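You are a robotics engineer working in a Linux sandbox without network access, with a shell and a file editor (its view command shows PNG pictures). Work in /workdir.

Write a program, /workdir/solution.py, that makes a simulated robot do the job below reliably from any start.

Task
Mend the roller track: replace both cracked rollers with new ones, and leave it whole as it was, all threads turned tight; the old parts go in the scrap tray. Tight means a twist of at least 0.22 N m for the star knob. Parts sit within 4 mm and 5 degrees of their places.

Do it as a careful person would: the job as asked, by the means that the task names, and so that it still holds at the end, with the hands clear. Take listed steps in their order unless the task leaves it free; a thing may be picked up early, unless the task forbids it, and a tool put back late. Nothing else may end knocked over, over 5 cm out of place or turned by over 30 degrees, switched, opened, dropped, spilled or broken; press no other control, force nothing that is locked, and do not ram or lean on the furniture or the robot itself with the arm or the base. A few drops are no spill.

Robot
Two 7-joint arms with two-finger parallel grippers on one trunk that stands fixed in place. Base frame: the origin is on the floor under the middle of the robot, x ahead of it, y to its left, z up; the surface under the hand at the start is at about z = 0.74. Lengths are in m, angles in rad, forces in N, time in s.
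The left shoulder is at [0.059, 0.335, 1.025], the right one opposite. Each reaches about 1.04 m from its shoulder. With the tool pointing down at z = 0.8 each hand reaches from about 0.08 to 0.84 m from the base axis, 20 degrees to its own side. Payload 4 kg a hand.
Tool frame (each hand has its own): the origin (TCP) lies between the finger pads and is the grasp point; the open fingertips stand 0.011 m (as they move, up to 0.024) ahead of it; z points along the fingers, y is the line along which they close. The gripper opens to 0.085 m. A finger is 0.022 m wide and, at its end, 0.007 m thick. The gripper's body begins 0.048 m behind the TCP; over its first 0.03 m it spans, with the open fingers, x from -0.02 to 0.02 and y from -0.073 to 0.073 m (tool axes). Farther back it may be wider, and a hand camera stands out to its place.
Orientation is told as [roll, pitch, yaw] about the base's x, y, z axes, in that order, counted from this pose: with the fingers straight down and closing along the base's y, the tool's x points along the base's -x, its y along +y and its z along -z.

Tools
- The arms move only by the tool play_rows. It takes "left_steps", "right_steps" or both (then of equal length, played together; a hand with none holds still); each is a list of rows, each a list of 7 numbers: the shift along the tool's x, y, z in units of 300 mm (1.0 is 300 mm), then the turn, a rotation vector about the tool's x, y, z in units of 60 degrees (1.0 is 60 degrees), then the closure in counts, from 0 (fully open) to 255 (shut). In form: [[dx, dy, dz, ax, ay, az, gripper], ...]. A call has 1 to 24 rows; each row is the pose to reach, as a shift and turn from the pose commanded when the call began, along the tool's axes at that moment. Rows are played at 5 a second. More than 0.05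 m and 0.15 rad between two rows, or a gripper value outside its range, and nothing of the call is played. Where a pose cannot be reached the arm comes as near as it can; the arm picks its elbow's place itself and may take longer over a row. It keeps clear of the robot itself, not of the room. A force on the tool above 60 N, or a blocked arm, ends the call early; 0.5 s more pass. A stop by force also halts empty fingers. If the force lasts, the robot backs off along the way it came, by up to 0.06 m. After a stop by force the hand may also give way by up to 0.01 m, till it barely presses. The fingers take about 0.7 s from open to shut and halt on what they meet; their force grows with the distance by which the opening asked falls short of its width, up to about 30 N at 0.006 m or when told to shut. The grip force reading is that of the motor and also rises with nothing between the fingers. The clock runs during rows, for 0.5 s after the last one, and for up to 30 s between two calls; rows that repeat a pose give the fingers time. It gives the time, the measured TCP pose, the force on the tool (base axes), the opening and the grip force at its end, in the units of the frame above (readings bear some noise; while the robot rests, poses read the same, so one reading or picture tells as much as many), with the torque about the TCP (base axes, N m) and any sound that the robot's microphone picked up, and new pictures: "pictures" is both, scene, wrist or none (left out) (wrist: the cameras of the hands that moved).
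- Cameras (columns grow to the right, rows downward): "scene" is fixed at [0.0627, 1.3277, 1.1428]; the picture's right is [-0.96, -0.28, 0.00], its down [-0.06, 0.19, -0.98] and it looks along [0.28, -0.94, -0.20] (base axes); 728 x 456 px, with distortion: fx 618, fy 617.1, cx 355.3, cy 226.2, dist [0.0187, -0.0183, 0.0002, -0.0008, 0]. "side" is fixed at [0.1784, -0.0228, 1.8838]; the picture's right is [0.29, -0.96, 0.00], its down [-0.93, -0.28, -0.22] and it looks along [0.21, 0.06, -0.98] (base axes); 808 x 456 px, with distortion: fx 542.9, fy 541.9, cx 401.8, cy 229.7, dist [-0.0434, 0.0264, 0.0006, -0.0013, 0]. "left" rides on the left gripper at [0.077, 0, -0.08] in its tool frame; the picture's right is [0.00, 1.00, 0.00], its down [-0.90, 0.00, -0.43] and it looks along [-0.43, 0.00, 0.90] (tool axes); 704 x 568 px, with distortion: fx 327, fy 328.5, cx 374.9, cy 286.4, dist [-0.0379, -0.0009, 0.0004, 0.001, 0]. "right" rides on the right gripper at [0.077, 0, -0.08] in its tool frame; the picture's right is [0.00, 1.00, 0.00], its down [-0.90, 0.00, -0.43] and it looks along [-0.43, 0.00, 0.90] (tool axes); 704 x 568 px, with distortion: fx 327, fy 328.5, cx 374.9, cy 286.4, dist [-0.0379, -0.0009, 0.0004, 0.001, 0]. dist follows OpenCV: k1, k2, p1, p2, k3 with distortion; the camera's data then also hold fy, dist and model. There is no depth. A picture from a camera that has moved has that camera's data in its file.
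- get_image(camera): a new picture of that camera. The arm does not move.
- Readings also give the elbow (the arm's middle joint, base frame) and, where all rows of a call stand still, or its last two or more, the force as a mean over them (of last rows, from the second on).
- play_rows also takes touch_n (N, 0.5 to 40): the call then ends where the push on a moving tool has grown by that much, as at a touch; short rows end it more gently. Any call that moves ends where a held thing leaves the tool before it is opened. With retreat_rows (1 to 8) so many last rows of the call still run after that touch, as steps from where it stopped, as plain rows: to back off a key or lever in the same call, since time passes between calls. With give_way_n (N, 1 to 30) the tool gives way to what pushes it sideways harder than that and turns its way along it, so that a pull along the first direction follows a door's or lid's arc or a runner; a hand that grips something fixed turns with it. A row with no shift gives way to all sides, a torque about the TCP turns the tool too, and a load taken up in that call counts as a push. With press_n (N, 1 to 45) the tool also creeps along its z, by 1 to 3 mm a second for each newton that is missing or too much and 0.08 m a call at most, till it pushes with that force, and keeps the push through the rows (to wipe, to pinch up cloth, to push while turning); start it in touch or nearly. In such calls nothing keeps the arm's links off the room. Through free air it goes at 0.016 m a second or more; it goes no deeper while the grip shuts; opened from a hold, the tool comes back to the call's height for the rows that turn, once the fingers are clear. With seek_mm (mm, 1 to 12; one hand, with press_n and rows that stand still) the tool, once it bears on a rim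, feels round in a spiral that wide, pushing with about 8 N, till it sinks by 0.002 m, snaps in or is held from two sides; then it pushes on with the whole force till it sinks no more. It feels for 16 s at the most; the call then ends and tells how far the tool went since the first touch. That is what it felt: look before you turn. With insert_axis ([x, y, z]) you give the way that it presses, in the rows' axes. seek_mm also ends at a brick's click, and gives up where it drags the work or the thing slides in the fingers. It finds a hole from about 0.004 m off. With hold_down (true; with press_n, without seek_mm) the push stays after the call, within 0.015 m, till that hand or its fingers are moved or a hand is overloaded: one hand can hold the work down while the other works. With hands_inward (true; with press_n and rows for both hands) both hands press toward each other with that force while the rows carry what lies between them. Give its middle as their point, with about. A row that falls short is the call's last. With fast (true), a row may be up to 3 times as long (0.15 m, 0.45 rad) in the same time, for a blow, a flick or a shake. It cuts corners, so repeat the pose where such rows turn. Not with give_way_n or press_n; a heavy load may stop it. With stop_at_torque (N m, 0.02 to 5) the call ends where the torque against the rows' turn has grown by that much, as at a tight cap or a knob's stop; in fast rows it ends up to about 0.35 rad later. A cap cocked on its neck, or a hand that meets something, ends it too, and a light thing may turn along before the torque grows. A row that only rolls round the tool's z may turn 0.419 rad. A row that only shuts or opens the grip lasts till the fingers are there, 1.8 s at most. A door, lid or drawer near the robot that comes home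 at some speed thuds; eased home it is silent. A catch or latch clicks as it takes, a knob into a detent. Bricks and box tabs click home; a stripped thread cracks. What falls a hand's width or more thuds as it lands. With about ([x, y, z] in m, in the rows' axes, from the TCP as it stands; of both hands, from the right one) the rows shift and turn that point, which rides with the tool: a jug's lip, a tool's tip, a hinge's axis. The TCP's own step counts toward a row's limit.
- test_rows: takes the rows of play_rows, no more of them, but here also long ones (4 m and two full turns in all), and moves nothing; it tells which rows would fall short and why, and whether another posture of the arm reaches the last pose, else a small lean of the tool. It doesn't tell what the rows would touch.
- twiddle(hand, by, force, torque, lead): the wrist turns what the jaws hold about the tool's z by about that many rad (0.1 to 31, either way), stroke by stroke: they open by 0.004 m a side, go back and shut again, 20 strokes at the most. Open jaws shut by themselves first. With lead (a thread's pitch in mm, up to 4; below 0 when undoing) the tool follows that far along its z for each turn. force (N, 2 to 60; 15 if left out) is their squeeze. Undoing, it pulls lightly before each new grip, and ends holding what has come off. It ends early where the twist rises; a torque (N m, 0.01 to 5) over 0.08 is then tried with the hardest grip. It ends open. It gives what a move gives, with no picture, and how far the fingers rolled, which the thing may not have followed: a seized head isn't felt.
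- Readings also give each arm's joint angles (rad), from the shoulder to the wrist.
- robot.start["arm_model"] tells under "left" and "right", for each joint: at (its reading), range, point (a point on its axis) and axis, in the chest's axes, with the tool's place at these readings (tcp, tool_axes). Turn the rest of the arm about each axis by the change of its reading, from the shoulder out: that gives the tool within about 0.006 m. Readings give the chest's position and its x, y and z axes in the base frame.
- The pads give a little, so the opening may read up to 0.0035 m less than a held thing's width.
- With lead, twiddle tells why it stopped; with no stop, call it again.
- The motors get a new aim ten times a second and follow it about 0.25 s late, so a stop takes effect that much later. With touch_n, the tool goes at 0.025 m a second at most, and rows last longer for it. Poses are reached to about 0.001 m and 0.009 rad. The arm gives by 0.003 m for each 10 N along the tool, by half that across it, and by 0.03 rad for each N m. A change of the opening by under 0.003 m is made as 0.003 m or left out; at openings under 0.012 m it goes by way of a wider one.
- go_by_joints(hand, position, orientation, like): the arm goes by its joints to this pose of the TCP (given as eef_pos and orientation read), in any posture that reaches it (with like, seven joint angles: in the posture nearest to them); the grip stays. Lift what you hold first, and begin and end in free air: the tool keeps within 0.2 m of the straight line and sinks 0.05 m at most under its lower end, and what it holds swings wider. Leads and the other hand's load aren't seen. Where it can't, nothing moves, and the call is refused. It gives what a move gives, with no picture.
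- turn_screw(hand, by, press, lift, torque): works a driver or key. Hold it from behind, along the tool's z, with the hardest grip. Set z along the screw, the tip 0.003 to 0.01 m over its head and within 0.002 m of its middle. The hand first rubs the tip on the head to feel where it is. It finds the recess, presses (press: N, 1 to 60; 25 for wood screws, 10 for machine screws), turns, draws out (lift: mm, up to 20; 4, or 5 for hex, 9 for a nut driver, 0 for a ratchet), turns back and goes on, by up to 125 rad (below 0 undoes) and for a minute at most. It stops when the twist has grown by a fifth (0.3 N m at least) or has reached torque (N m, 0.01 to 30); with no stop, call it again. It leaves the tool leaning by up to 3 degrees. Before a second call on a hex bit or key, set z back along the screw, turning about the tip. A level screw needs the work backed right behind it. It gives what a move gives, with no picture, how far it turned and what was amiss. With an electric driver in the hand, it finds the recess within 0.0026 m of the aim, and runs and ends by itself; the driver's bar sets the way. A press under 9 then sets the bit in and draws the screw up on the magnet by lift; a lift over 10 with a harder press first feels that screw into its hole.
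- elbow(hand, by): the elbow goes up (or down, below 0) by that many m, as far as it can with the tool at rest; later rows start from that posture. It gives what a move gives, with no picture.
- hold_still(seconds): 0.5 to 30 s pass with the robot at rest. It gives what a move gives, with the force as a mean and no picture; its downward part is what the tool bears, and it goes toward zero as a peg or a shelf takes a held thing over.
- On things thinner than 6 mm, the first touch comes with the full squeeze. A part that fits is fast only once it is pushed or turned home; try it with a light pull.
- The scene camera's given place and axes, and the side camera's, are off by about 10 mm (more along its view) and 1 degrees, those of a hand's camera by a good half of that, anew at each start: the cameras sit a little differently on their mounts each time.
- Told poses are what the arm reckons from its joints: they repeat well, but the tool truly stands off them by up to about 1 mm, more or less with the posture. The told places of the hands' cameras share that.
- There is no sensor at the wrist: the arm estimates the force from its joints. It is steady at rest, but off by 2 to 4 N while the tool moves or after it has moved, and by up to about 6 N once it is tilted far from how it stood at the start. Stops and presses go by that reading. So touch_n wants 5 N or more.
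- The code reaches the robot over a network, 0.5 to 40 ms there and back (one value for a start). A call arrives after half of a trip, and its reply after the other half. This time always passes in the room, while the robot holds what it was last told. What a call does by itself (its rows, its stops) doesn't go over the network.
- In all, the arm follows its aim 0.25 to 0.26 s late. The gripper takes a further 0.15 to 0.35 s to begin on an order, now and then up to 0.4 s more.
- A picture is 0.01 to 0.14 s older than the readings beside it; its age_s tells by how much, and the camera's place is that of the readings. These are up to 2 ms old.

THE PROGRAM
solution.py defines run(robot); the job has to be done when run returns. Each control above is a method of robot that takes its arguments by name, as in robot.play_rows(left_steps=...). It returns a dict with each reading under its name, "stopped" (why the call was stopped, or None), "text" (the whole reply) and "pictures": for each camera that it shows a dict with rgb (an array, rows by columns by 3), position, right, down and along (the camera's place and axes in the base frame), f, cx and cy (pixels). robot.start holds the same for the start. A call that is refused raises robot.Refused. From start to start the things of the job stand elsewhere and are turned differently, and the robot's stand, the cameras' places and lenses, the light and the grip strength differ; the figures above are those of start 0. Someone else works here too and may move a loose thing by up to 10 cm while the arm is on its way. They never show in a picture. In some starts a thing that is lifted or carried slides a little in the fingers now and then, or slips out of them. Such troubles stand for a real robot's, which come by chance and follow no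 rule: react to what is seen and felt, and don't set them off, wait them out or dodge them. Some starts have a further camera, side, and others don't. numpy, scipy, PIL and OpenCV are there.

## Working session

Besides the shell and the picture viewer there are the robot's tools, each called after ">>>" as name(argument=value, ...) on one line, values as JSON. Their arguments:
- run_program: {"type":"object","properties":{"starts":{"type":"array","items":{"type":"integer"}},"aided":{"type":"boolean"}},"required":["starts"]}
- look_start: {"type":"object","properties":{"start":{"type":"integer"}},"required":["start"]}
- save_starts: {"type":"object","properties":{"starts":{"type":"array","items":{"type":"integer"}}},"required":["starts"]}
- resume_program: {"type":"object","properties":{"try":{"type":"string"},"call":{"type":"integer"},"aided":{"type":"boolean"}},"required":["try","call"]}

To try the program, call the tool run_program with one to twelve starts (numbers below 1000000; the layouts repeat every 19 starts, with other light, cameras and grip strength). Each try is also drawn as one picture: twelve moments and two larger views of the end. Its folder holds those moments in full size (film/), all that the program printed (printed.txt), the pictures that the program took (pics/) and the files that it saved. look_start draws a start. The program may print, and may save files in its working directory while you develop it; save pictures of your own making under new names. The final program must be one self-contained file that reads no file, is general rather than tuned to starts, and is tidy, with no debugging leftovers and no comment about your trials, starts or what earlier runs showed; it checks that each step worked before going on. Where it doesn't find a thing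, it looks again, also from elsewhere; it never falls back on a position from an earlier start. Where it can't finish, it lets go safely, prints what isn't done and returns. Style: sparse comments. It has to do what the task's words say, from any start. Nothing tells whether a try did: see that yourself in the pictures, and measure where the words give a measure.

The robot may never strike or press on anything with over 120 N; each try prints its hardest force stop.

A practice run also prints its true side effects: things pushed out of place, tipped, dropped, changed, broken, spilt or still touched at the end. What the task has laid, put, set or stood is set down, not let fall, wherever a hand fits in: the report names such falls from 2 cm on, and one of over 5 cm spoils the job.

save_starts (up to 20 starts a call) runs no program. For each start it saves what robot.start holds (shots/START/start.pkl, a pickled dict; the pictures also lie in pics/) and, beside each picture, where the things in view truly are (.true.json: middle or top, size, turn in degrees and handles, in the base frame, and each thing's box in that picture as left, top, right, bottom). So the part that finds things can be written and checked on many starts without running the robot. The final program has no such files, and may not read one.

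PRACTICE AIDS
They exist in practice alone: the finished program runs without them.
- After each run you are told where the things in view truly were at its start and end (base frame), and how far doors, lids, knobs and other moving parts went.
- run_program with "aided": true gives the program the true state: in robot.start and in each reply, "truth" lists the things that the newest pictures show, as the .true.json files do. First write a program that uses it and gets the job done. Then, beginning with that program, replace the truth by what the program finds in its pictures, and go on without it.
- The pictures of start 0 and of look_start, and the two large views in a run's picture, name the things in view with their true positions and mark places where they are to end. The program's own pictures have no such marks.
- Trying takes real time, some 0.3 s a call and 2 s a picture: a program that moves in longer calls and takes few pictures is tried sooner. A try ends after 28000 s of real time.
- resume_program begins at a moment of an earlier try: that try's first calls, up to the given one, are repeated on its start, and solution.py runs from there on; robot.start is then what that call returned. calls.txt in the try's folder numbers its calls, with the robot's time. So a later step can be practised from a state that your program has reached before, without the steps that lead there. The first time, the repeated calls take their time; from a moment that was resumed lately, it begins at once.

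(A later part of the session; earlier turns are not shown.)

View /workdir/pics/t.png

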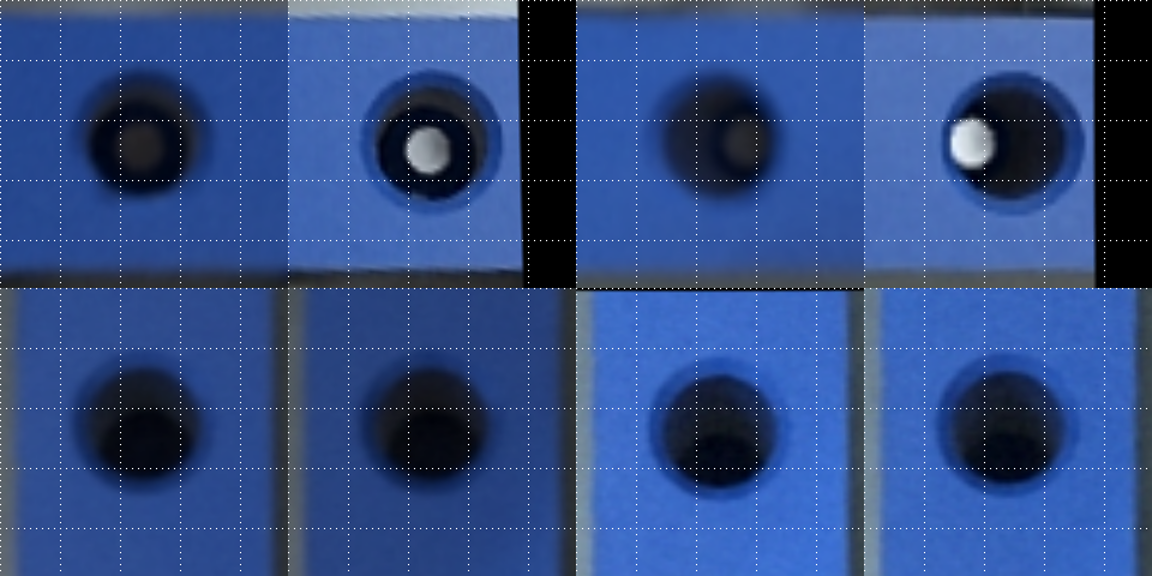

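```bash
cd /workdir; ls; ls src runs; cat src/10_base.py; cat src/20_vision.py
```

```text
a1.py
dev.py
ex1.py
ex2.py
ex3.py
ex4.py
ex5.py
ex6.py
ex7.py
ex8.py
ex9.py
eyes013.pkl
fix0L.npy
fix0left.npy
fix0right.npy
fix14left.npy
fix14right.npy
fix16left.npy
fix16right.npy
fix3left.npy
fix3right.npy
lib0.py
m1.py
mont.py
pics
runs
shots
solution.py
src
start0
summ.py
t1.py
t2.py
t3.py
t4.py
t5.py
t6.py
t7.py
vis0.py
vis1.py
runs:
002_start0
003_start0
004_start0
005_start0
006_start0
007_start0
008_start0
008_start14
008_start16
008_start3
009_start0
010_start0
010_start20
010_start21
010_start26
011_start0
012_start0
013_start20
013_start21
013_start22
013_start23
013_start24
013_start25
013_start26
013_start29
013_start31
013_start32

src:
10_base.py
20_vision.py
"""Mends the roller track: knobs and rails off, cracked rollers out, new ones in, rails and knobs back on."""
import itertools

import cv2
import numpy as np
from scipy.spatial.transform import Rotation

X, Y, Z = np.eye(3)
DEG = np.pi / 180
TABLE = 0.74


def rot(vector):
    return Rotation.from_rotvec(vector).as_matrix()


def rotvec(R):
    return Rotation.from_matrix(R).as_rotvec()


def norm(v):
    return np.linalg.norm(v, axis=-1)


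def unit(v):
    return v / (norm(v)[..., None] + 1e-12)


def wrap(angle, period=2 * np.pi):
    return (angle + period / 2) % period - period / 2


def heading(v):
    return np.arctan2(v[1], v[0])


def tip(a, b):
    """The rotation vector of the shortest turn from direction a to direction b."""
    axis = np.cross(a, b)
    return unit(axis) * np.arctan2(norm(axis), a @ b)


class Pose:
    def __init__(self, p=np.zeros(3), R=np.eye(3)):
        self.p, self.R = np.array(p, float), R

    def __call__(self, points):
        return points @ self.R.T + self.p

    def __matmul__(self, other):
        return Pose(self(other.p), self.R @ other.R)

    def __add__(self, shift):
        return Pose(self.p + shift, self.R)

    @property
    def inv(self):
        return Pose(-self.p @ self.R, self.R.T)

    def nudged(self, twist):
        return self @ Pose(twist[:3], rot(twist[3:]))


def level(p, yaw=0.0):
    return Pose(p, rot(yaw * Z))


# ---------------------------------------------------------------- shapes and pictures

def box(half, centre=(0, 0, 0)):
    return np.array(list(itertools.product((-1, 1), repeat=3))) * half + centre


def circle(radius, centre, count=24):
    a = np.arange(count) * 2 * np.pi / count
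    return np.c_[radius * np.cos(a), radius * np.sin(a), 0 * a] + centre


def drum(radius, low, high, x=0.0, y=0.0, count=24):
    return np.vstack([circle(radius, (x, y, low), count), circle(radius, (x, y, high), count)])


MOUNT = Pose([0.077, 0, -0.08], rot(-25.5 * DEG * Y) @ rot(90 * DEG * Z))


def fingertip(width):
    """How far the fingertips stand ahead of the TCP."""
    return np.interp(width, (0.0, 0.03, 0.05, 0.07, 0.085), (0.024, 0.0228, 0.021, 0.016, 0.011))


class View:
    """A picture of a hand camera with the pose it was taken from."""

    def __init__(self, picture, tcp, width, eye):
        self.rgb = picture['rgb'].astype(np.float32)
        self.focus, self.centre = np.array([picture['f'], picture['fy']]), np.array([picture['cx'], picture['cy']])
        self.dist, self.tcp, self.width, self.eye = picture['dist'], tcp, width, eye
        self.update()

    def update(self):
        self.camera = self.tcp @ self.eye.mount
        self.clear = np.zeros(self.rgb.shape[:2], np.uint8)
        self.clear[4:-4, 4:-4] = 1
        inner, end = self.width / 2 - 0.001, fingertip(self.width)
        finger = box((0.012, 0.0065, 0.02), (0, inner + 0.0065, end - 0.019))
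        link = np.vstack([box((0.013, 0.01, 0.001), (0, inner + 0.01, end - 0.034)), box((0.019, 0.028, 0.001), (0, 0.047, -0.052))])
        for part in (finger, link, finger * (1, -1, 1), link * (1, -1, 1)):
            cv2.fillConvexPoly(self.clear, cv2.convexHull(self.project(self.tcp(part)).astype(np.int32)), 0)
        self.clear[510:] = 0

    def project(self, points, camera=None):
        c = (camera or self.camera).inv(points)
        x, y = (np.clip(c[..., i] / np.maximum(c[..., 2], 1e-3), -1.8, 1.8) for i in (0, 1))
        k1, k2, p1, p2, k3 = self.dist
        r2 = np.minimum(x * x + y * y, 3)
        g = 1 + r2 * (k1 + r2 * (k2 + r2 * k3))
        bent = x * g + 2 * p1 * x * y + p2 * (r2 + 2 * x * x), y * g + p1 * (r2 + 2 * y * y) + 2 * p2 * x * y
        return np.stack(bent, -1) * self.focus + self.centre

    def sample(self, uv, image=None):
        uv = uv.astype(np.float32).reshape(len(uv), -1, 2)
        return cv2.remap(self.rgb if image is None else image, uv, None, cv2.INTER_LINEAR)

    def sees(self, uv):
        return self.sample(uv, self.clear).reshape(uv.shape[:-1]) > 0


class Eye:
    """What is known of one hand camera: its mount and the colour that a roller has in it."""

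    def __init__(self):
        self.mount, self.cream = MOUNT, np.full(3, 200.0)


def ramp(value, zero, one):
    return np.clip((value - zero) / (one - zero), 0, 1)


def likeness(colour, rgb, eye):
    """How much each pixel looks like the colour, from 0 to 1."""
    r, g, b = np.moveaxis(np.log((rgb + 6) / (eye.cream + 6)), -1, 0)
    light, yellow, red = (r + g + b) / 3, (r + g) / 2 - b, r - g
    if colour == 'blue':
        return ramp(yellow, -0.2, -0.45) * ramp(light, -2.3, -1.9)
    if colour == 'red':
        return ramp(red, 0.35, 0.65) * ramp(red - yellow, 0, 0.2)
    if colour == 'black':
        return ramp(light, -0.6, -1.1) * ramp(abs(yellow + 0.06), 0.4, 0.2)
    return ramp(yellow, -0.05, -0.015) * ramp(yellow, 0.12, 0.08) * ramp(light, -1.4, -0.8) * ramp(rgb.min(-1), 254, 246)


class Shape:
    """A union of convex pieces of one colour, with round holes (centre, radius) in faces across its z."""

    def __init__(self, colour, pieces, holes=()):
        self.colour, self.pieces, self.holes = colour, pieces, holes

    def outline(self, view, pose):
        """Points of the silhouette in the shape's frame, and its direction at each."""
        in_tool, eye = view.tcp.inv @ pose, view.eye.mount.p

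        def flat(points):
            rays = in_tool(points) - eye
            return rays[:, :2] / np.maximum(rays[:, 2:], 0.01)

        rings = [piece[cv2.convexHull(np.float32(flat(piece)), returnPoints=False)[:, 0]] for piece in self.pieces]
        lines = []
        for ring in rings:
            sides = np.roll(ring, -1, 0) - ring
            ends = np.r_[0, np.cumsum(norm(sides))]
            at = np.linspace(0, ends[-1], int(np.clip(ends[-1] / 0.002, 40, 200)), endpoint=False) + 1e-4
            k = np.searchsorted(ends, at) - 1
            points = ring[k] + unit(sides[k]) * (at - ends[k])[:, None]
            keep = np.ones(len(points), bool)
            for other in (flat(r) for r in rings if r is not ring):
                edge, to = np.roll(other, -1, 0) - other, flat(points)[:, None] - other
                keep &= (edge[:, 0] * to[..., 1] - edge[:, 1] * to[..., 0]).min(1) < -1e-6
            lines.append((points[keep], unit(sides[k])[keep]))
        for centre, radius in self.holes:
            facing = unit(in_tool.inv(eye) - centre)[2] * np.sign(centre[2])
            if facing > 0.5:
                rim = circle(radius, 0, 16)
                lines.append((rim + centre, unit(np.cross(rim, Z)) * -np.sign(centre[2])))
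        return tuple(np.vstack(part) for part in zip(*lines))

    def edges(self, view, pose, reach):
        """For each visible silhouette point the nearby edge: points, pixels, normals, and whether one was found."""
        points, along = self.outline(view, pose)
        uv = view.project(pose(points))
        along = unit(view.project(pose(points + 1e-4 * along)) - uv)
        out = np.c_[along[:, 1], -along[:, 0]]
        seen = view.sees(uv - 3 * out) & view.sees(uv + 3 * out)
        points, uv, along, out = points[seen], uv[seen], along[seen], out[seen]
        if not len(points):
            return points, uv, out, seen[seen]
        s = np.arange(-reach - 4, reach + 4.1, 0.5)
        line = uv[:, None] + s[:, None] * out[:, None]
        rgb = np.mean([view.sample(line + k * along[:, None]) for k in (-2, -1, 0, 1, 2)], 0)
        like = likeness(self.colour, (rgb[:, :-4] + rgb[:, 2:-2] + rgb[:, 4:]) / 3, view.eye)
        step = norm(rgb[:, 10:-6] - rgb[:, 6:-10]) / (norm(rgb[:, 8:-8]) + 60)
        strength = np.sqrt(step) * like[:, :-12] * (1.3 - like[:, 12:]) * view.sees(line)[:, 8:-8]
        rows = np.arange(len(points))
        k = np.argmax(strength * np.exp(-0.5 * (s[8:-8] / (reach + 1)) ** 2), 1)
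        window = rgb[rows[:, None], k[:, None] + np.arange(3, 14)]
        slope = np.maximum(np.diff((window * (window[:, -1:] - window[:, :1])).sum(2), axis=1), 0) ** 2
        offset = s[k + 8] + slope @ np.arange(-2.25, 2.3, 0.5) / (slope.sum(1) + 1e-9)
        return points, uv + offset[:, None] * out, out, (strength[rows, k] > 0.04) & (step[rows, k] > 0.025)

    def match(self, views, pose):
        """The share of the visible silhouette that lies on edges."""
        hits = []
        for view in views:
            points, uv, out, found = self.edges(view, pose, 4)
            hits += list(found & (abs(((view.project(pose(points)) - uv) * out).sum(1)) < 1.5))
        return sum(hits) / (len(hits) + 5)

    def fit(self, views, pose, doubt, reaches=(16, 8, 4, 3)):
        """The pose at which the silhouette lies best on the edges; doubt bounds each part of the twist."""
        twist = np.zeros(6)
        for reach in reaches:
            edges = [self.edges(view, pose.nudged(twist * doubt), reach) for view in views]

            def misfit(t):
                at = pose.nudged(t * doubt)
                gaps = [((v.project(at(p[ok])) - uv[ok]) * out[ok]).sum(1) for v, (p, uv, out, ok) in zip(views, edges)]
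                return np.concatenate(gaps)

            twist = solve(misfit, twist, reach / 5)
        return pose.nudged(twist * doubt)


def solve(misfit, x, scale):
    """Robust least squares on pixel gaps, linear about x, with a unit prior on x."""
    gaps, steps = misfit(x), np.eye(len(x))
    slopes = np.array([misfit(x + 1e-3 * step) - gaps for step in steps]).T / 1e-3
    change = np.zeros(len(x))
    for width in np.geomspace(5 * scale, scale, 12):
        weighted = slopes.T / (width ** 2 + (gaps + slopes @ change) ** 2)
        change = -np.linalg.solve(weighted @ slopes + 4 * steps, weighted @ gaps + 4 * x)
    return x + change


def star_bar(turn, tip=0.0201, valley=0.0162, low=0.002, high=0.0135):
    a = np.array([-30, -12, -6, 0, 6, 12, 30]) * DEG
    radius = (tip + valley) / 2 + (tip - valley) / 2 * np.cos(6 * a)
    lobe = np.c_[radius * np.cos(a + turn), radius * np.sin(a + turn), 0 * a]
    return np.vstack([sign * lobe + z * Z for sign in (-1, 1) for z in (low, high)])


ROLLER_RADIUS, RAIL_HALF, KNOB_HALF = 0.0145, np.array([0.16, 0.0105, 0.013]), 0.0145
ROLLER = Shape('cream', [drum(ROLLER_RADIUS, -0.088, 0.088, count=48)[:, (2, 0, 1)]])
RAIL = Shape('blue', [box(RAIL_HALF)], [(np.array([x, 0, z]), 0.004) for x in (-0.104, 0, 0.104) for z in (-0.012, 0.012)])
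KNOB = Shape('black', [star_bar(k * 60 * DEG) for k in range(3)] + [drum(0.0095, -KNOB_HALF, 0.003)])
```

```bash
cd /workdir; cat m1.py; cat a1.py; cat dev.py; cat t5.py
```

```text
import numpy as np, cv2, pickle
from scipy.spatial.transform import Rotation as Rot

X, Y, Z = np.eye(3)
DOWN = np.diag([-1.0, 1.0, -1.0])
UPPER_ARM, FOREARM, HAND = 0.421, 0.314, 0.31
SHUT = 0.0

def rot(v):
    return Rot.from_rotvec(v).as_matrix()

def rotvec(R):
    return Rot.from_matrix(R).as_rotvec()

def unit(v):
    return v / (np.linalg.norm(v, axis=-1, keepdims=True) + 1e-12)

def wrap(a, period=2 * np.pi):
    return (a + period / 2) % period - period / 2

def heading(v):
    return np.arctan2(v[1], v[0])

def tool(yaw, lean=np.zeros(3)):
    return rot(lean) @ rot(yaw * Z) @ DOWN

def yaw_and_lean(R):
    axis = np.cross(-Z, R[:, 2])
    lean = unit(axis) * np.arctan2(np.linalg.norm(axis), -R[2, 2])
    return heading((rot(-lean) @ R @ DOWN)[:, 0]), lean

class Slipped(Exception):
    pass

class Arm:
    def __init__(self, robot, side):
        self.robot, self.side = robot, side
        self.shoulder = np.array([0.06, 0.33 if side == 'left' else -0.33, 1.025])
        self.read(robot.start)
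        self.opening = 0.085 if self.width > 0.07 else 0.0
        self.aim = self.p, self.R

    def read(self, reply):
        get = lambda name: np.array(reply[f'{self.side}_{name}'], float)
        self.r = reply
        self.p, self.R = get('eef_pos'), Rot.from_euler('xyz', get('orientation')).as_matrix() @ DOWN
        self.force, self.moment, self.elbow = get('force'), get('moment'), get('elbow')
        self.width, self.joints = float(get('gripper_width')), get('joint angles')
        return reply

    def posture(self, p, R, elbow=None):
        """Shoulder-to-wrist distance, wrist bend and wrist roll, by default with the elbow on top."""
        wrist = p - HAND * R[:, 2]
        reach = np.linalg.norm(wrist - self.shoulder)
        if elbow is None:
            out = (wrist - self.shoulder) / reach
            along = (reach ** 2 + UPPER_ARM ** 2 - FOREARM ** 2) / (2 * reach)
            elbow = self.shoulder + along * out + np.sqrt(max(UPPER_ARM ** 2 - along ** 2, 0)) * unit(Z - out[2] * out)
        forearm = unit(wrist - elbow) @ R
        return reach, np.arccos(forearm[2]), np.arctan2(forearm[1], forearm[0])

    def play(self, poses, **options):
        p0, R0 = self.aim
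        rows = [[*(R0.T @ (p - p0) / 0.3), *(rotvec(R0.T @ R) / np.radians(60)), np.clip(255 - 3000 * w, 0, 255)] for p, R, w in poses]
        reply = self.read(self.robot.play_rows(**{self.side + '_steps': np.array(rows).tolist()}, **options))
        self.opening = poses[-1][2]
        self.short = 'out of reach' in reply['text']
        lost = reply['stopped'] or self.short or 'press_n' in options
        self.aim = (self.p, self.R) if lost else poses[-1][:2]
        if reply['stopped'] or self.short: print('   !', reply['time_s'], (reply["stopped"] or "")[:110], self.short)
        return reply['stopped']

    def follow(self, poses, **options):
        for i in range(0, len(poses), 24):
            stopped = self.play(poses[i:i + 24], **options)
            if stopped or self.short:
                return stopped

    def move(self, p, R=None, opening=None, step=0.04, turn=0.14, free=True, hold=0, **options):
        R = self.aim[1] if R is None else R
        opening = self.opening if opening is None else opening
        if free:
            self.aim = self.p, self.R
        p0, R0 = self.aim
        (yaw0, lean0), (yaw1, lean1) = yaw_and_lean(R0), yaw_and_lean(R)
        swing = heading(p - self.shoulder) - heading(p0 - self.shoulder)
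        expected = swing + self.posture(p, R)[2] - self.posture(p0, R0, self.elbow)[2]
        spin = wrap(yaw1 - yaw0)
        if abs(spin) > 0.2 or abs(swing) > 0.2:
            spin = expected + wrap(spin - expected)
        n = int(np.ceil(max(np.linalg.norm(p - p0) / step, (abs(spin) + np.linalg.norm(lean1 - lean0)) / turn, 1)))
        poses = [(p0 + (p - p0) * t, tool(yaw0 + spin * t, lean0 + (lean1 - lean0) * t), opening) for t in np.arange(1, n + 1) / n]
        return self.follow(poses + poses[-1:] * hold, **options)

    def settle(self, p, R):
        for _ in range(4):
            if np.linalg.norm(p - self.p) < 0.0003 and np.linalg.norm(rotvec(R @ self.R.T)) < 0.003:
                break
            self.move(p, R, hold=1)

    def grip(self, opening):
        self.play([(*self.aim, opening)])
        return self.width

    def lift_elbow(self):
        self.read(self.robot.elbow(hand=self.side, by=0.3))
        self.aim = self.p, self.R

    def state(self, tag):
        y, l = yaw_and_lean(self.R)
        print(f"{self.r['time_s']:.0f} {self.side[0]} {tag}: p {self.p.round(4)} err {((self.p-self.aim[0])*1000).round(1)} yaw {np.degrees(y):.1f} F {self.force} M {self.moment} w {self.width} q {self.joints.round(2)} post {np.round(self.posture(self.p,self.R,self.elbow),2)}")

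def truth(robot, cam='scene'):
    return robot.get_image(camera=cam)['truth']

def show(T, name, near, tag=''):
    c = [t for t in T if t['name'] == name]
    if not c: print('   T none', name); return None
    t = min(c, key=lambda t: np.linalg.norm(np.array(t['centre']) - near))
    print('   T', tag, name, t['centre'], t['yaw'], t['tilt'], t['foot_top_z'])
    return t

LOG = []
def snap(arm, tag):
    r = arm.robot.get_image(camera=arm.side)
    LOG.append(dict(side=arm.side, tag=tag, pic=r['pictures'][arm.side], p=arm.p, R=arm.R, w=arm.width, truth=r.get('truth'), t=arm.r['time_s']))
    return r.get('truth')

def travel(arm, p, R, height, opening=None):
    if arm.p[2] < height - 0.005: arm.move(np.r_[arm.p[:2], height], step=0.025)
    s = arm.move(np.r_[p[:2], max(height, p[2])], R, opening)
    if s: lost(arm, getattr(arm, 'held', 'roller'), s)

def view_pose(arm, target, height, yaw, lean=np.zeros(3)):
    axis = unit(np.cross(Z, arm.shoulder - target))
    for extra in sorted(np.arange(-0.6, 0.71, 0.05), key=abs):
        R = tool(yaw, lean + axis * extra)
        p = target - R[:, 2] * height - R[:, 0] * 0.02
        if 0.3 < arm.posture(p, R)[0] < 0.69: break
    return p, R

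def view(arm, target, height, yaw, tag, lean=np.zeros(3)):
    arm.move(*view_pose(arm, target, height, yaw, lean), opening=0.085, hold=1)
    return snap(arm, tag)

def calib(arm, c):
    c = c + 0.805 * Z
    s = 1 if arm.side == 'left' else -1
    for dx, dy, h, yaw, lean in ((0, 0, 0.19, 0, 0), (-0.1, 0.05, 0.11, s * np.pi / 2, 0), (0, -0.05, 0.14, s * np.pi / 2, 0.3), (0, 0, 0.19, np.pi, 0), (0.1, 0, 0.11, -s * np.pi / 2, 0), (-0.05, 0, 0.12, -s * np.pi / 2, 0.3)):
        view(arm, c + [dx, dy, 0], h, yaw, 'cal', lean * unit(np.cross(Z, arm.shoulder - c)))

def tighten(A, k, yaw):
    base = []
    A.play([(k, tool(yaw), 0.044)])
    for d in (0.03, 0):
        A.play([(k, tool(yaw + d), 0.044)] * 3); base.append(A.moment[2])
    A.grip(SHUT); w0 = A.width; m = []
    for i in range(1, 13):
        A.play([(k, tool(yaw - np.radians(3 * i)), SHUT)] * 3); m.append(A.moment[2] - np.mean(base))
        t = nearest(truth(A.robot, A.side), 'star knob', k)
        print('   tighten', i, round(m[-1], 2), round((A.width - w0) * 1000, 1), round(np.degrees(wrap(yaw_and_lean(A.R)[0] - yaw + np.radians(3 * i))), 1), t['yaw'], t['foot_top_z'], base)
        if len(m) > 2 and np.mean(m[-3:]) > 0.55 or A.width - w0 > 0.0008: return True

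def nearest(T, name, near):
    return min([t for t in T if t['name'] == name], key=lambda t: np.linalg.norm(np.array(t['centre']) - near))

def best_yaw(arm, p, yaw, period):
    mid = heading(p - arm.shoulder) + np.pi
    return mid + wrap(yaw - mid, period)

def pick(arm, name, near, dz, period, yaw_off, opening, height=0.9, look=True):
    near = np.array(near)
    travel(arm, near, tool(best_yaw(arm, near, yaw_off, period)), height, opening)
    for i in range(3):
        t = nearest(snap(arm, 'pre ' + name), name, near)
        d = np.linalg.norm(np.array(t['centre']) - near)
        near = np.array(t['centre'])
        if d > 0.003: print('   MOVED', name, d, near)
        yaw = best_yaw(arm, near, np.radians(t['yaw'] + 90) + (0 if 'knob' not in name else np.radians(30)), period)
        if 'rail' in name: yaw = best_yaw(arm, near, np.radians(t['yaw']), period)
        p, R = near + dz * Z, tool(yaw)
        if d < 0.003 and i: break
        arm.move(p + 0.05 * Z, R); arm.settle(p + 0.05 * Z, R)
    arm.move(p, R, step=0.01); arm.settle(p, R)
    arm.grip(SHUT); arm.state('picked ' + name)
    return p, R

def lost(arm, name, s):
    print('LOST', name, s, arm.r['text'])
    arm.state('lost')
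    arm.move(arm.p + 0.08 * Z, opening=0.085)
    show(snap(arm, 'lost') + truth(arm.robot), name, arm.p, 'lost')
    raise Slipped(s)

def lift(arm, name, z):
    arm.held = name
    s = arm.move(np.r_[arm.aim[0][:2], z], step=0.015, free=False)
    T = snap(arm, 'lifted ' + name)
    arm.state('lifted'); inhand(arm, T, name)
    if s or arm.width < 0.01: lost(arm, name, s)

def inhand(arm, T, name):
    t = nearest(T, name, arm.p)
    print('   in hand', name, (arm.R.T @ (np.array(t['centre']) - arm.p) * 1000).round(1), round(wrap(t['yaw'] - np.degrees(yaw_and_lean(arm.R)[0]), 60 if 'knob' in name else 90), 1), t['tilt'], t['foot_top_z'])

def put(arm, name, p, R, opening, height, above=0.012, release=True):
    travel(arm, p, R, height)
    s = arm.move(p + above * Z, R, step=0.02); arm.settle(p + above * Z, R)
    inhand(arm, snap(arm, 'carried ' + name), name)
    if s or arm.width < 0.01: lost(arm, name, s)
    arm.move(p - 0.004 * Z, R, step=0.002, touch_n=6)
    print('   contact', ((arm.p - p) * 1000).round(1), arm.force)
    if not release: return
    arm.grip(opening)
    arm.move(arm.p + 0.05 * Z, step=0.02)
    show(snap(arm, 'put ' + name), name, p, 'put')

S = np.radians(240)
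def stroke_start(arm, k, flats, sign):
    y0 = heading(k - arm.shoulder) + np.pi - sign * S / 2
    return y0 - wrap(y0 - flats, np.radians(60))

def unscrew(A, k):
    y0 = stroke_start(A, k, np.radians(30), 1)
    travel(A, k, tool(y0 + S / 2), 0.9, 0.049); A.lift_elbow()
    snap(A, 'knob on')
    A.move(k + 0.04 * Z, tool(y0)); A.settle(k + 0.04 * Z, tool(y0))
    A.move(k, step=0.02); A.settle(k, tool(y0))
    for i in range(14):
        A.play([(k, tool(y0), SHUT)] + [(k, tool(y0 + S * t), SHUT) for t in np.arange(1, 12) / 11])
        k = k + 0.00125 * S / 2 / np.pi * Z
        z = A.p[2]
        if i > 5:
            A.play([(k + 0.003 * Z, tool(y0 + S), SHUT)] * 2)
            if A.p[2] - z > 0.001: break
        A.play([(k, tool(y0 + S), SHUT), (k, tool(y0 + S), 0.049)] + [(k, tool(y0 + S * (1 - t)), 0.049) for t in np.arange(1, 12) / 11])
    A.state(f'off after {i + 1}')

def screw(A, k, park):
    p, R = pick(A, 'star knob', park, 0.014, np.radians(60), 0, 0.055)
    lift(A, 'star knob', 0.89)
    y0 = heading(k - A.shoulder) + np.pi + S / 2
    travel(A, k, tool(y0 - S / 2), 0.89); A.lift_elbow()
    put(A, 'star knob', k + 0.007 * Z, tool(y0), 0, 0.89, release=False)
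    k = A.p.copy() - 0.001 * Z
    for i in range(14):
        s = A.play([(k, tool(y0), SHUT)] + [(k, tool(y0 - S * t), SHUT) for t in np.arange(1, 31 if i > 7 else 12)[:23] / (23 if i > 7 else 11)], stop_at_torque=0.35)
        A.state(f'stroke {i}')
        if i in (0, 1): show(snap(A, 'screwing'), 'star knob', k)
        if s:
            y = yaw_and_lean(A.R)[0]; k = A.p
            if tighten(A, k, y): break
            A.play([(k, tool(y - np.radians(36)), 0.049)])
            y -= np.radians(36); y0 = y0 - wrap(y0 - y, np.radians(60)); A.move(k, tool(y0), free=False)
            continue
        k = k - 0.00125 * S / 2 / np.pi * Z
        A.play([(k, tool(y0 - S), 0.049)] + [(k, tool(y0 - S * (1 - t)), 0.049) for t in np.arange(1, 12) / 11])
    A.grip(0.055); A.move(A.p + 0.05 * Z, step=0.02)
    show(snap(A, 'tight'), 'star knob', k)

def job(robot, c, T0):
    L, A = Arm(robot, 'left'), Arm(robot, 'right')
    A.move(np.array([0.4, -0.5, 1.05]), tool(np.pi))
    calib(L, c)
    view(L, c + [0.03, 0.33, 0.755], 0.28, np.pi, 'spares')
    view(L, c + [0.03, 0.33, 0.755], 0.28, np.pi / 2, 'spares')
    L.move(np.array([0.4, 0.5, 1.05]), tool(np.pi))
    calib(A, c)
    view(A, c + [0, -0.4, 0.755], 0.28, np.pi, 'tray')
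    kp = {-1: c + [-0.07, -0.555, 0.754], 1: c + [0.03, -0.555, 0.754]}
    rp = {-1: c + [-0.02, -0.425, 0.753], 1: c + [-0.02, -0.49, 0.753]}
    for s in (-1, 1):
        unscrew(A, c + [s * 0.1, 0, 0.846])
        lift(A, 'star knob', 0.89)
        put(A, 'star knob', kp[s] + 0.014 * Z, tool(heading(kp[s] - A.shoulder) + np.pi), 0.055, 0.89)
    for s in (1, -1):
        p, R = pick(A, 'guide rail', c + [s * 0.1, 0, 0.805], 0.0125, np.pi, -np.pi / 2, 0.04)
        lift(A, 'guide rail', 0.87)
        put(A, 'guide rail', rp[s] + 0.0125 * Z, tool(np.pi), 0.035, 0.87)
    view(A, c + [0, -0.4, 0.755], 0.28, np.pi, 'parked')
    for s, dy in ((-1.5, -0.022), (1.5, 0.022)):
        p, R = pick(A, 'cracked roller', c + [0, s * 0.052, 0.782], 0.012, np.pi, 0, 0.04)
        lift(A, 'cracked roller', 0.87)
        put(A, 'cracked roller', c + [0, -0.31 + dy, 0.7585 + 0.012], tool(np.pi), 0.037, 0.87)
    travel(A, np.array([0.4, -0.5, 1.05]), tool(np.pi), 1.0)
    travel(L, c + [0, 0.32, 1.0], tool(np.pi), 1.0)
    T = snap(L, 'spares') + truth(robot)
    spares = {tuple(t['centre']): t for t in T if t['name'] == 'roller' and t['centre'][2] < 0.775}
    for s, t in zip((-1.5, 1.5), spares.values()):
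        p, R = pick(L, 'roller', t['centre'], 0.012, np.pi, np.radians(t['yaw'] + 90), 0.04)
        lift(L, 'roller', 0.87)
        put(L, 'roller', c + [0, s * 0.052, 0.782 + 0.012], tool(np.pi), 0.04, 0.87, above=0.025)
    travel(L, np.array([0.4, 0.5, 1.05]), tool(np.pi), 1.0)
    view(A, c + [0, -0.4, 0.755], 0.28, np.pi, 'parked')
    for s in (-1, 1):
        p, R = pick(A, 'guide rail', rp[s], 0.0125, np.pi, 0, 0.04)
        lift(A, 'guide rail', 0.87)
        put(A, 'guide rail', c + [s * 0.1, 0, 0.805 + 0.0125], tool(-np.pi / 2), 0.04, 0.87, above=0.045)
    for s in (1, -1):
        screw(A, c + [s * 0.1, 0, 0.846], kp[s])
    travel(A, np.array([0.4, -0.5, 1.05]), tool(np.pi), 1.0)
import glob, pickle, sys, time
exec(''.join(open(f).read() for f in sorted(glob.glob('/workdir/src/[0-9]*.py'))))
from PIL import Image
np.set_printoptions(suppress=True, linewidth=200, precision=2)
def load(run, s):
    c, log = pickle.load(open(f'/workdir/runs/{run}_start{s}/log.pkl', 'rb'))
    return c, log
def mkview(l, eye):
    return View(l['pic'], Pose(l['p'], l['R']), l['w'], eye)
def save(ims, cols, scale=1):
    ims = [np.clip(i, 0, 255).astype(np.uint8) for i in ims]
    ims = [np.dstack([i] * 3) if i.ndim == 2 else i for i in ims]
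    while len(ims) % cols: ims.append(ims[0] * 0)
    W = np.vstack([np.hstack(ims[i:i + cols]) for i in range(0, len(ims), cols)])
    if scale != 1: W = cv2.resize(W, None, fx=scale, fy=scale, interpolation=cv2.INTER_AREA if scale < 1 else cv2.INTER_CUBIC)
    Image.fromarray(W).save('/workdir/pics/t.png')
def draw(v, shape, pose, reach=4, size=None, zoom=1):
    im = cv2.resize(255 * (v.rgb / 255) ** 0.7, None, fx=zoom, fy=zoom, interpolation=cv2.INTER_CUBIC)
    p, uv, out, ok = shape.edges(v, pose, reach)
    z = lambda a: tuple(((a + .5) * zoom - .5).round().astype(int).tolist())
    for a, b, o, n in zip(v.project(pose(p)), uv, ok, out):
        cv2.circle(im, z(a), 1 if zoom > 1 else 0, (0, 255, 0) if o else (255, 0, 255), -1)
        if o: cv2.circle(im, z(b), 0, (255, 0, 0), -1)
    if size:
        m = z(v.project(pose.p)); im = cv2.getRectSubPix(im.astype(np.float32), (size * zoom, size * zoom), (float(m[0]), float(m[1])))
    return im
def tpose(t):
    a = np.radians(t['yaw'] + (90 if 'roller' in t['name'] else 0))
    return level(t['centre'], a)
def geteye(s, side):
    p, R, cream = pickle.load(open('/workdir/eyes013.pkl', 'rb'))[s, side]
    e = Eye(); e.mount, e.cream = Pose(p, R), cream
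    return e
exec(open('/workdir/dev.py').read())
BARE = Shape('blue', [box(RAIL_HALF)])
def calibrate(views, track):
    eye = views[0].eye
    doubt = np.r_[0.008, 0.008, 0.008, 0.02, 0.02, 0.02, 0.02, 0.02, 0.003, 0.03]
    def apply(x):
        x = x * doubt
        return MOUNT.nudged(x[:6]), track.nudged(np.r_[x[6:9], 0, 0, x[9]])
    seats = [level((s * 0.1, 0, 0.065), 90 * DEG) for s in (-1, 1)]
    x = np.zeros(10)
    for reach in (24, 12, 6, 3, 3):
        at = apply(x)[1]
        edges = [(v, seat, *BARE.edges(v, at @ seat, reach)) for v in views for seat in seats]
        edges = [(v, seat(p[ok]), uv[ok], out[ok]) for v, seat, p, uv, out, found in edges for ok in [found & ((reach > 6) | (p[:, 2] > -0.0129))]]
        def misfit(x):
            mount, at = apply(x)
            return np.concatenate([((v.project(at(p), v.tcp @ mount) - uv) * out).sum(1) for v, p, uv, out in edges])
        x = solve(misfit, x, reach / 5)
        eye.mount = apply(x)[0]
        for v in views: v.update()
    return apply(x)[1], x * doubt, [BARE.match(views, apply(x)[1] @ s) for s in seats]
eyes = {}
for s in (20,21,22,23,24,25,26,29,31,32):
    c, log = load('013', s)
    for side in ('left', 'right'):
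        t0 = time.time()
        eye = Eye(); V = [mkview(l, eye) for l in log if l['side'] == side and l['tag'] == 'cal']
        eye.cream = np.full(3, 200.)
        tr, x, q = calibrate(V, level(c + [0.006, -0.005, TABLE], 0.01))
        P = tr(np.array([[x, (k - 2.5) * .052, 0.055] for k in range(6) for x in np.linspace(-.06, .06, 20)]))
        px = np.vstack([v.sample(v.project(P))[:, 0][v.sees(v.project(P))] for v in V]); px = px[px.max(1) < 250]
        ratio = np.median(px / px.mean(1, keepdims=True), 0); eye.cream = ratio * np.median(px)
        print(s, side, (x[:6] * 1000).round(1), ((tr.p - c - TABLE * Z) * 1000).round(2), (heading(tr.R[:, 0]) * 1000).round(1), np.round(q, 2), round(time.time() - t0, 1))
        TW = Shape('blue', [box(RAIL_HALF[[1, 0, 2]], (a, 0, 0.065)) for a in (-.1, .1)])
        per = np.array([np.r_[(f := TW.fit([v], tr, np.array([.003, .003, .003, 0, 0, .01]), (4, 3))).p - tr.p, heading(f.R[:, 0]) - heading(tr.R[:, 0])] for v in V]) * 1000
        print('        ', per.std(0).round(2))
        eyes[s, side] = (eye.mount.p, eye.mount.R, eye.cream)
pickle.dump(eyes, open('eyes013.pkl', 'wb'))
```

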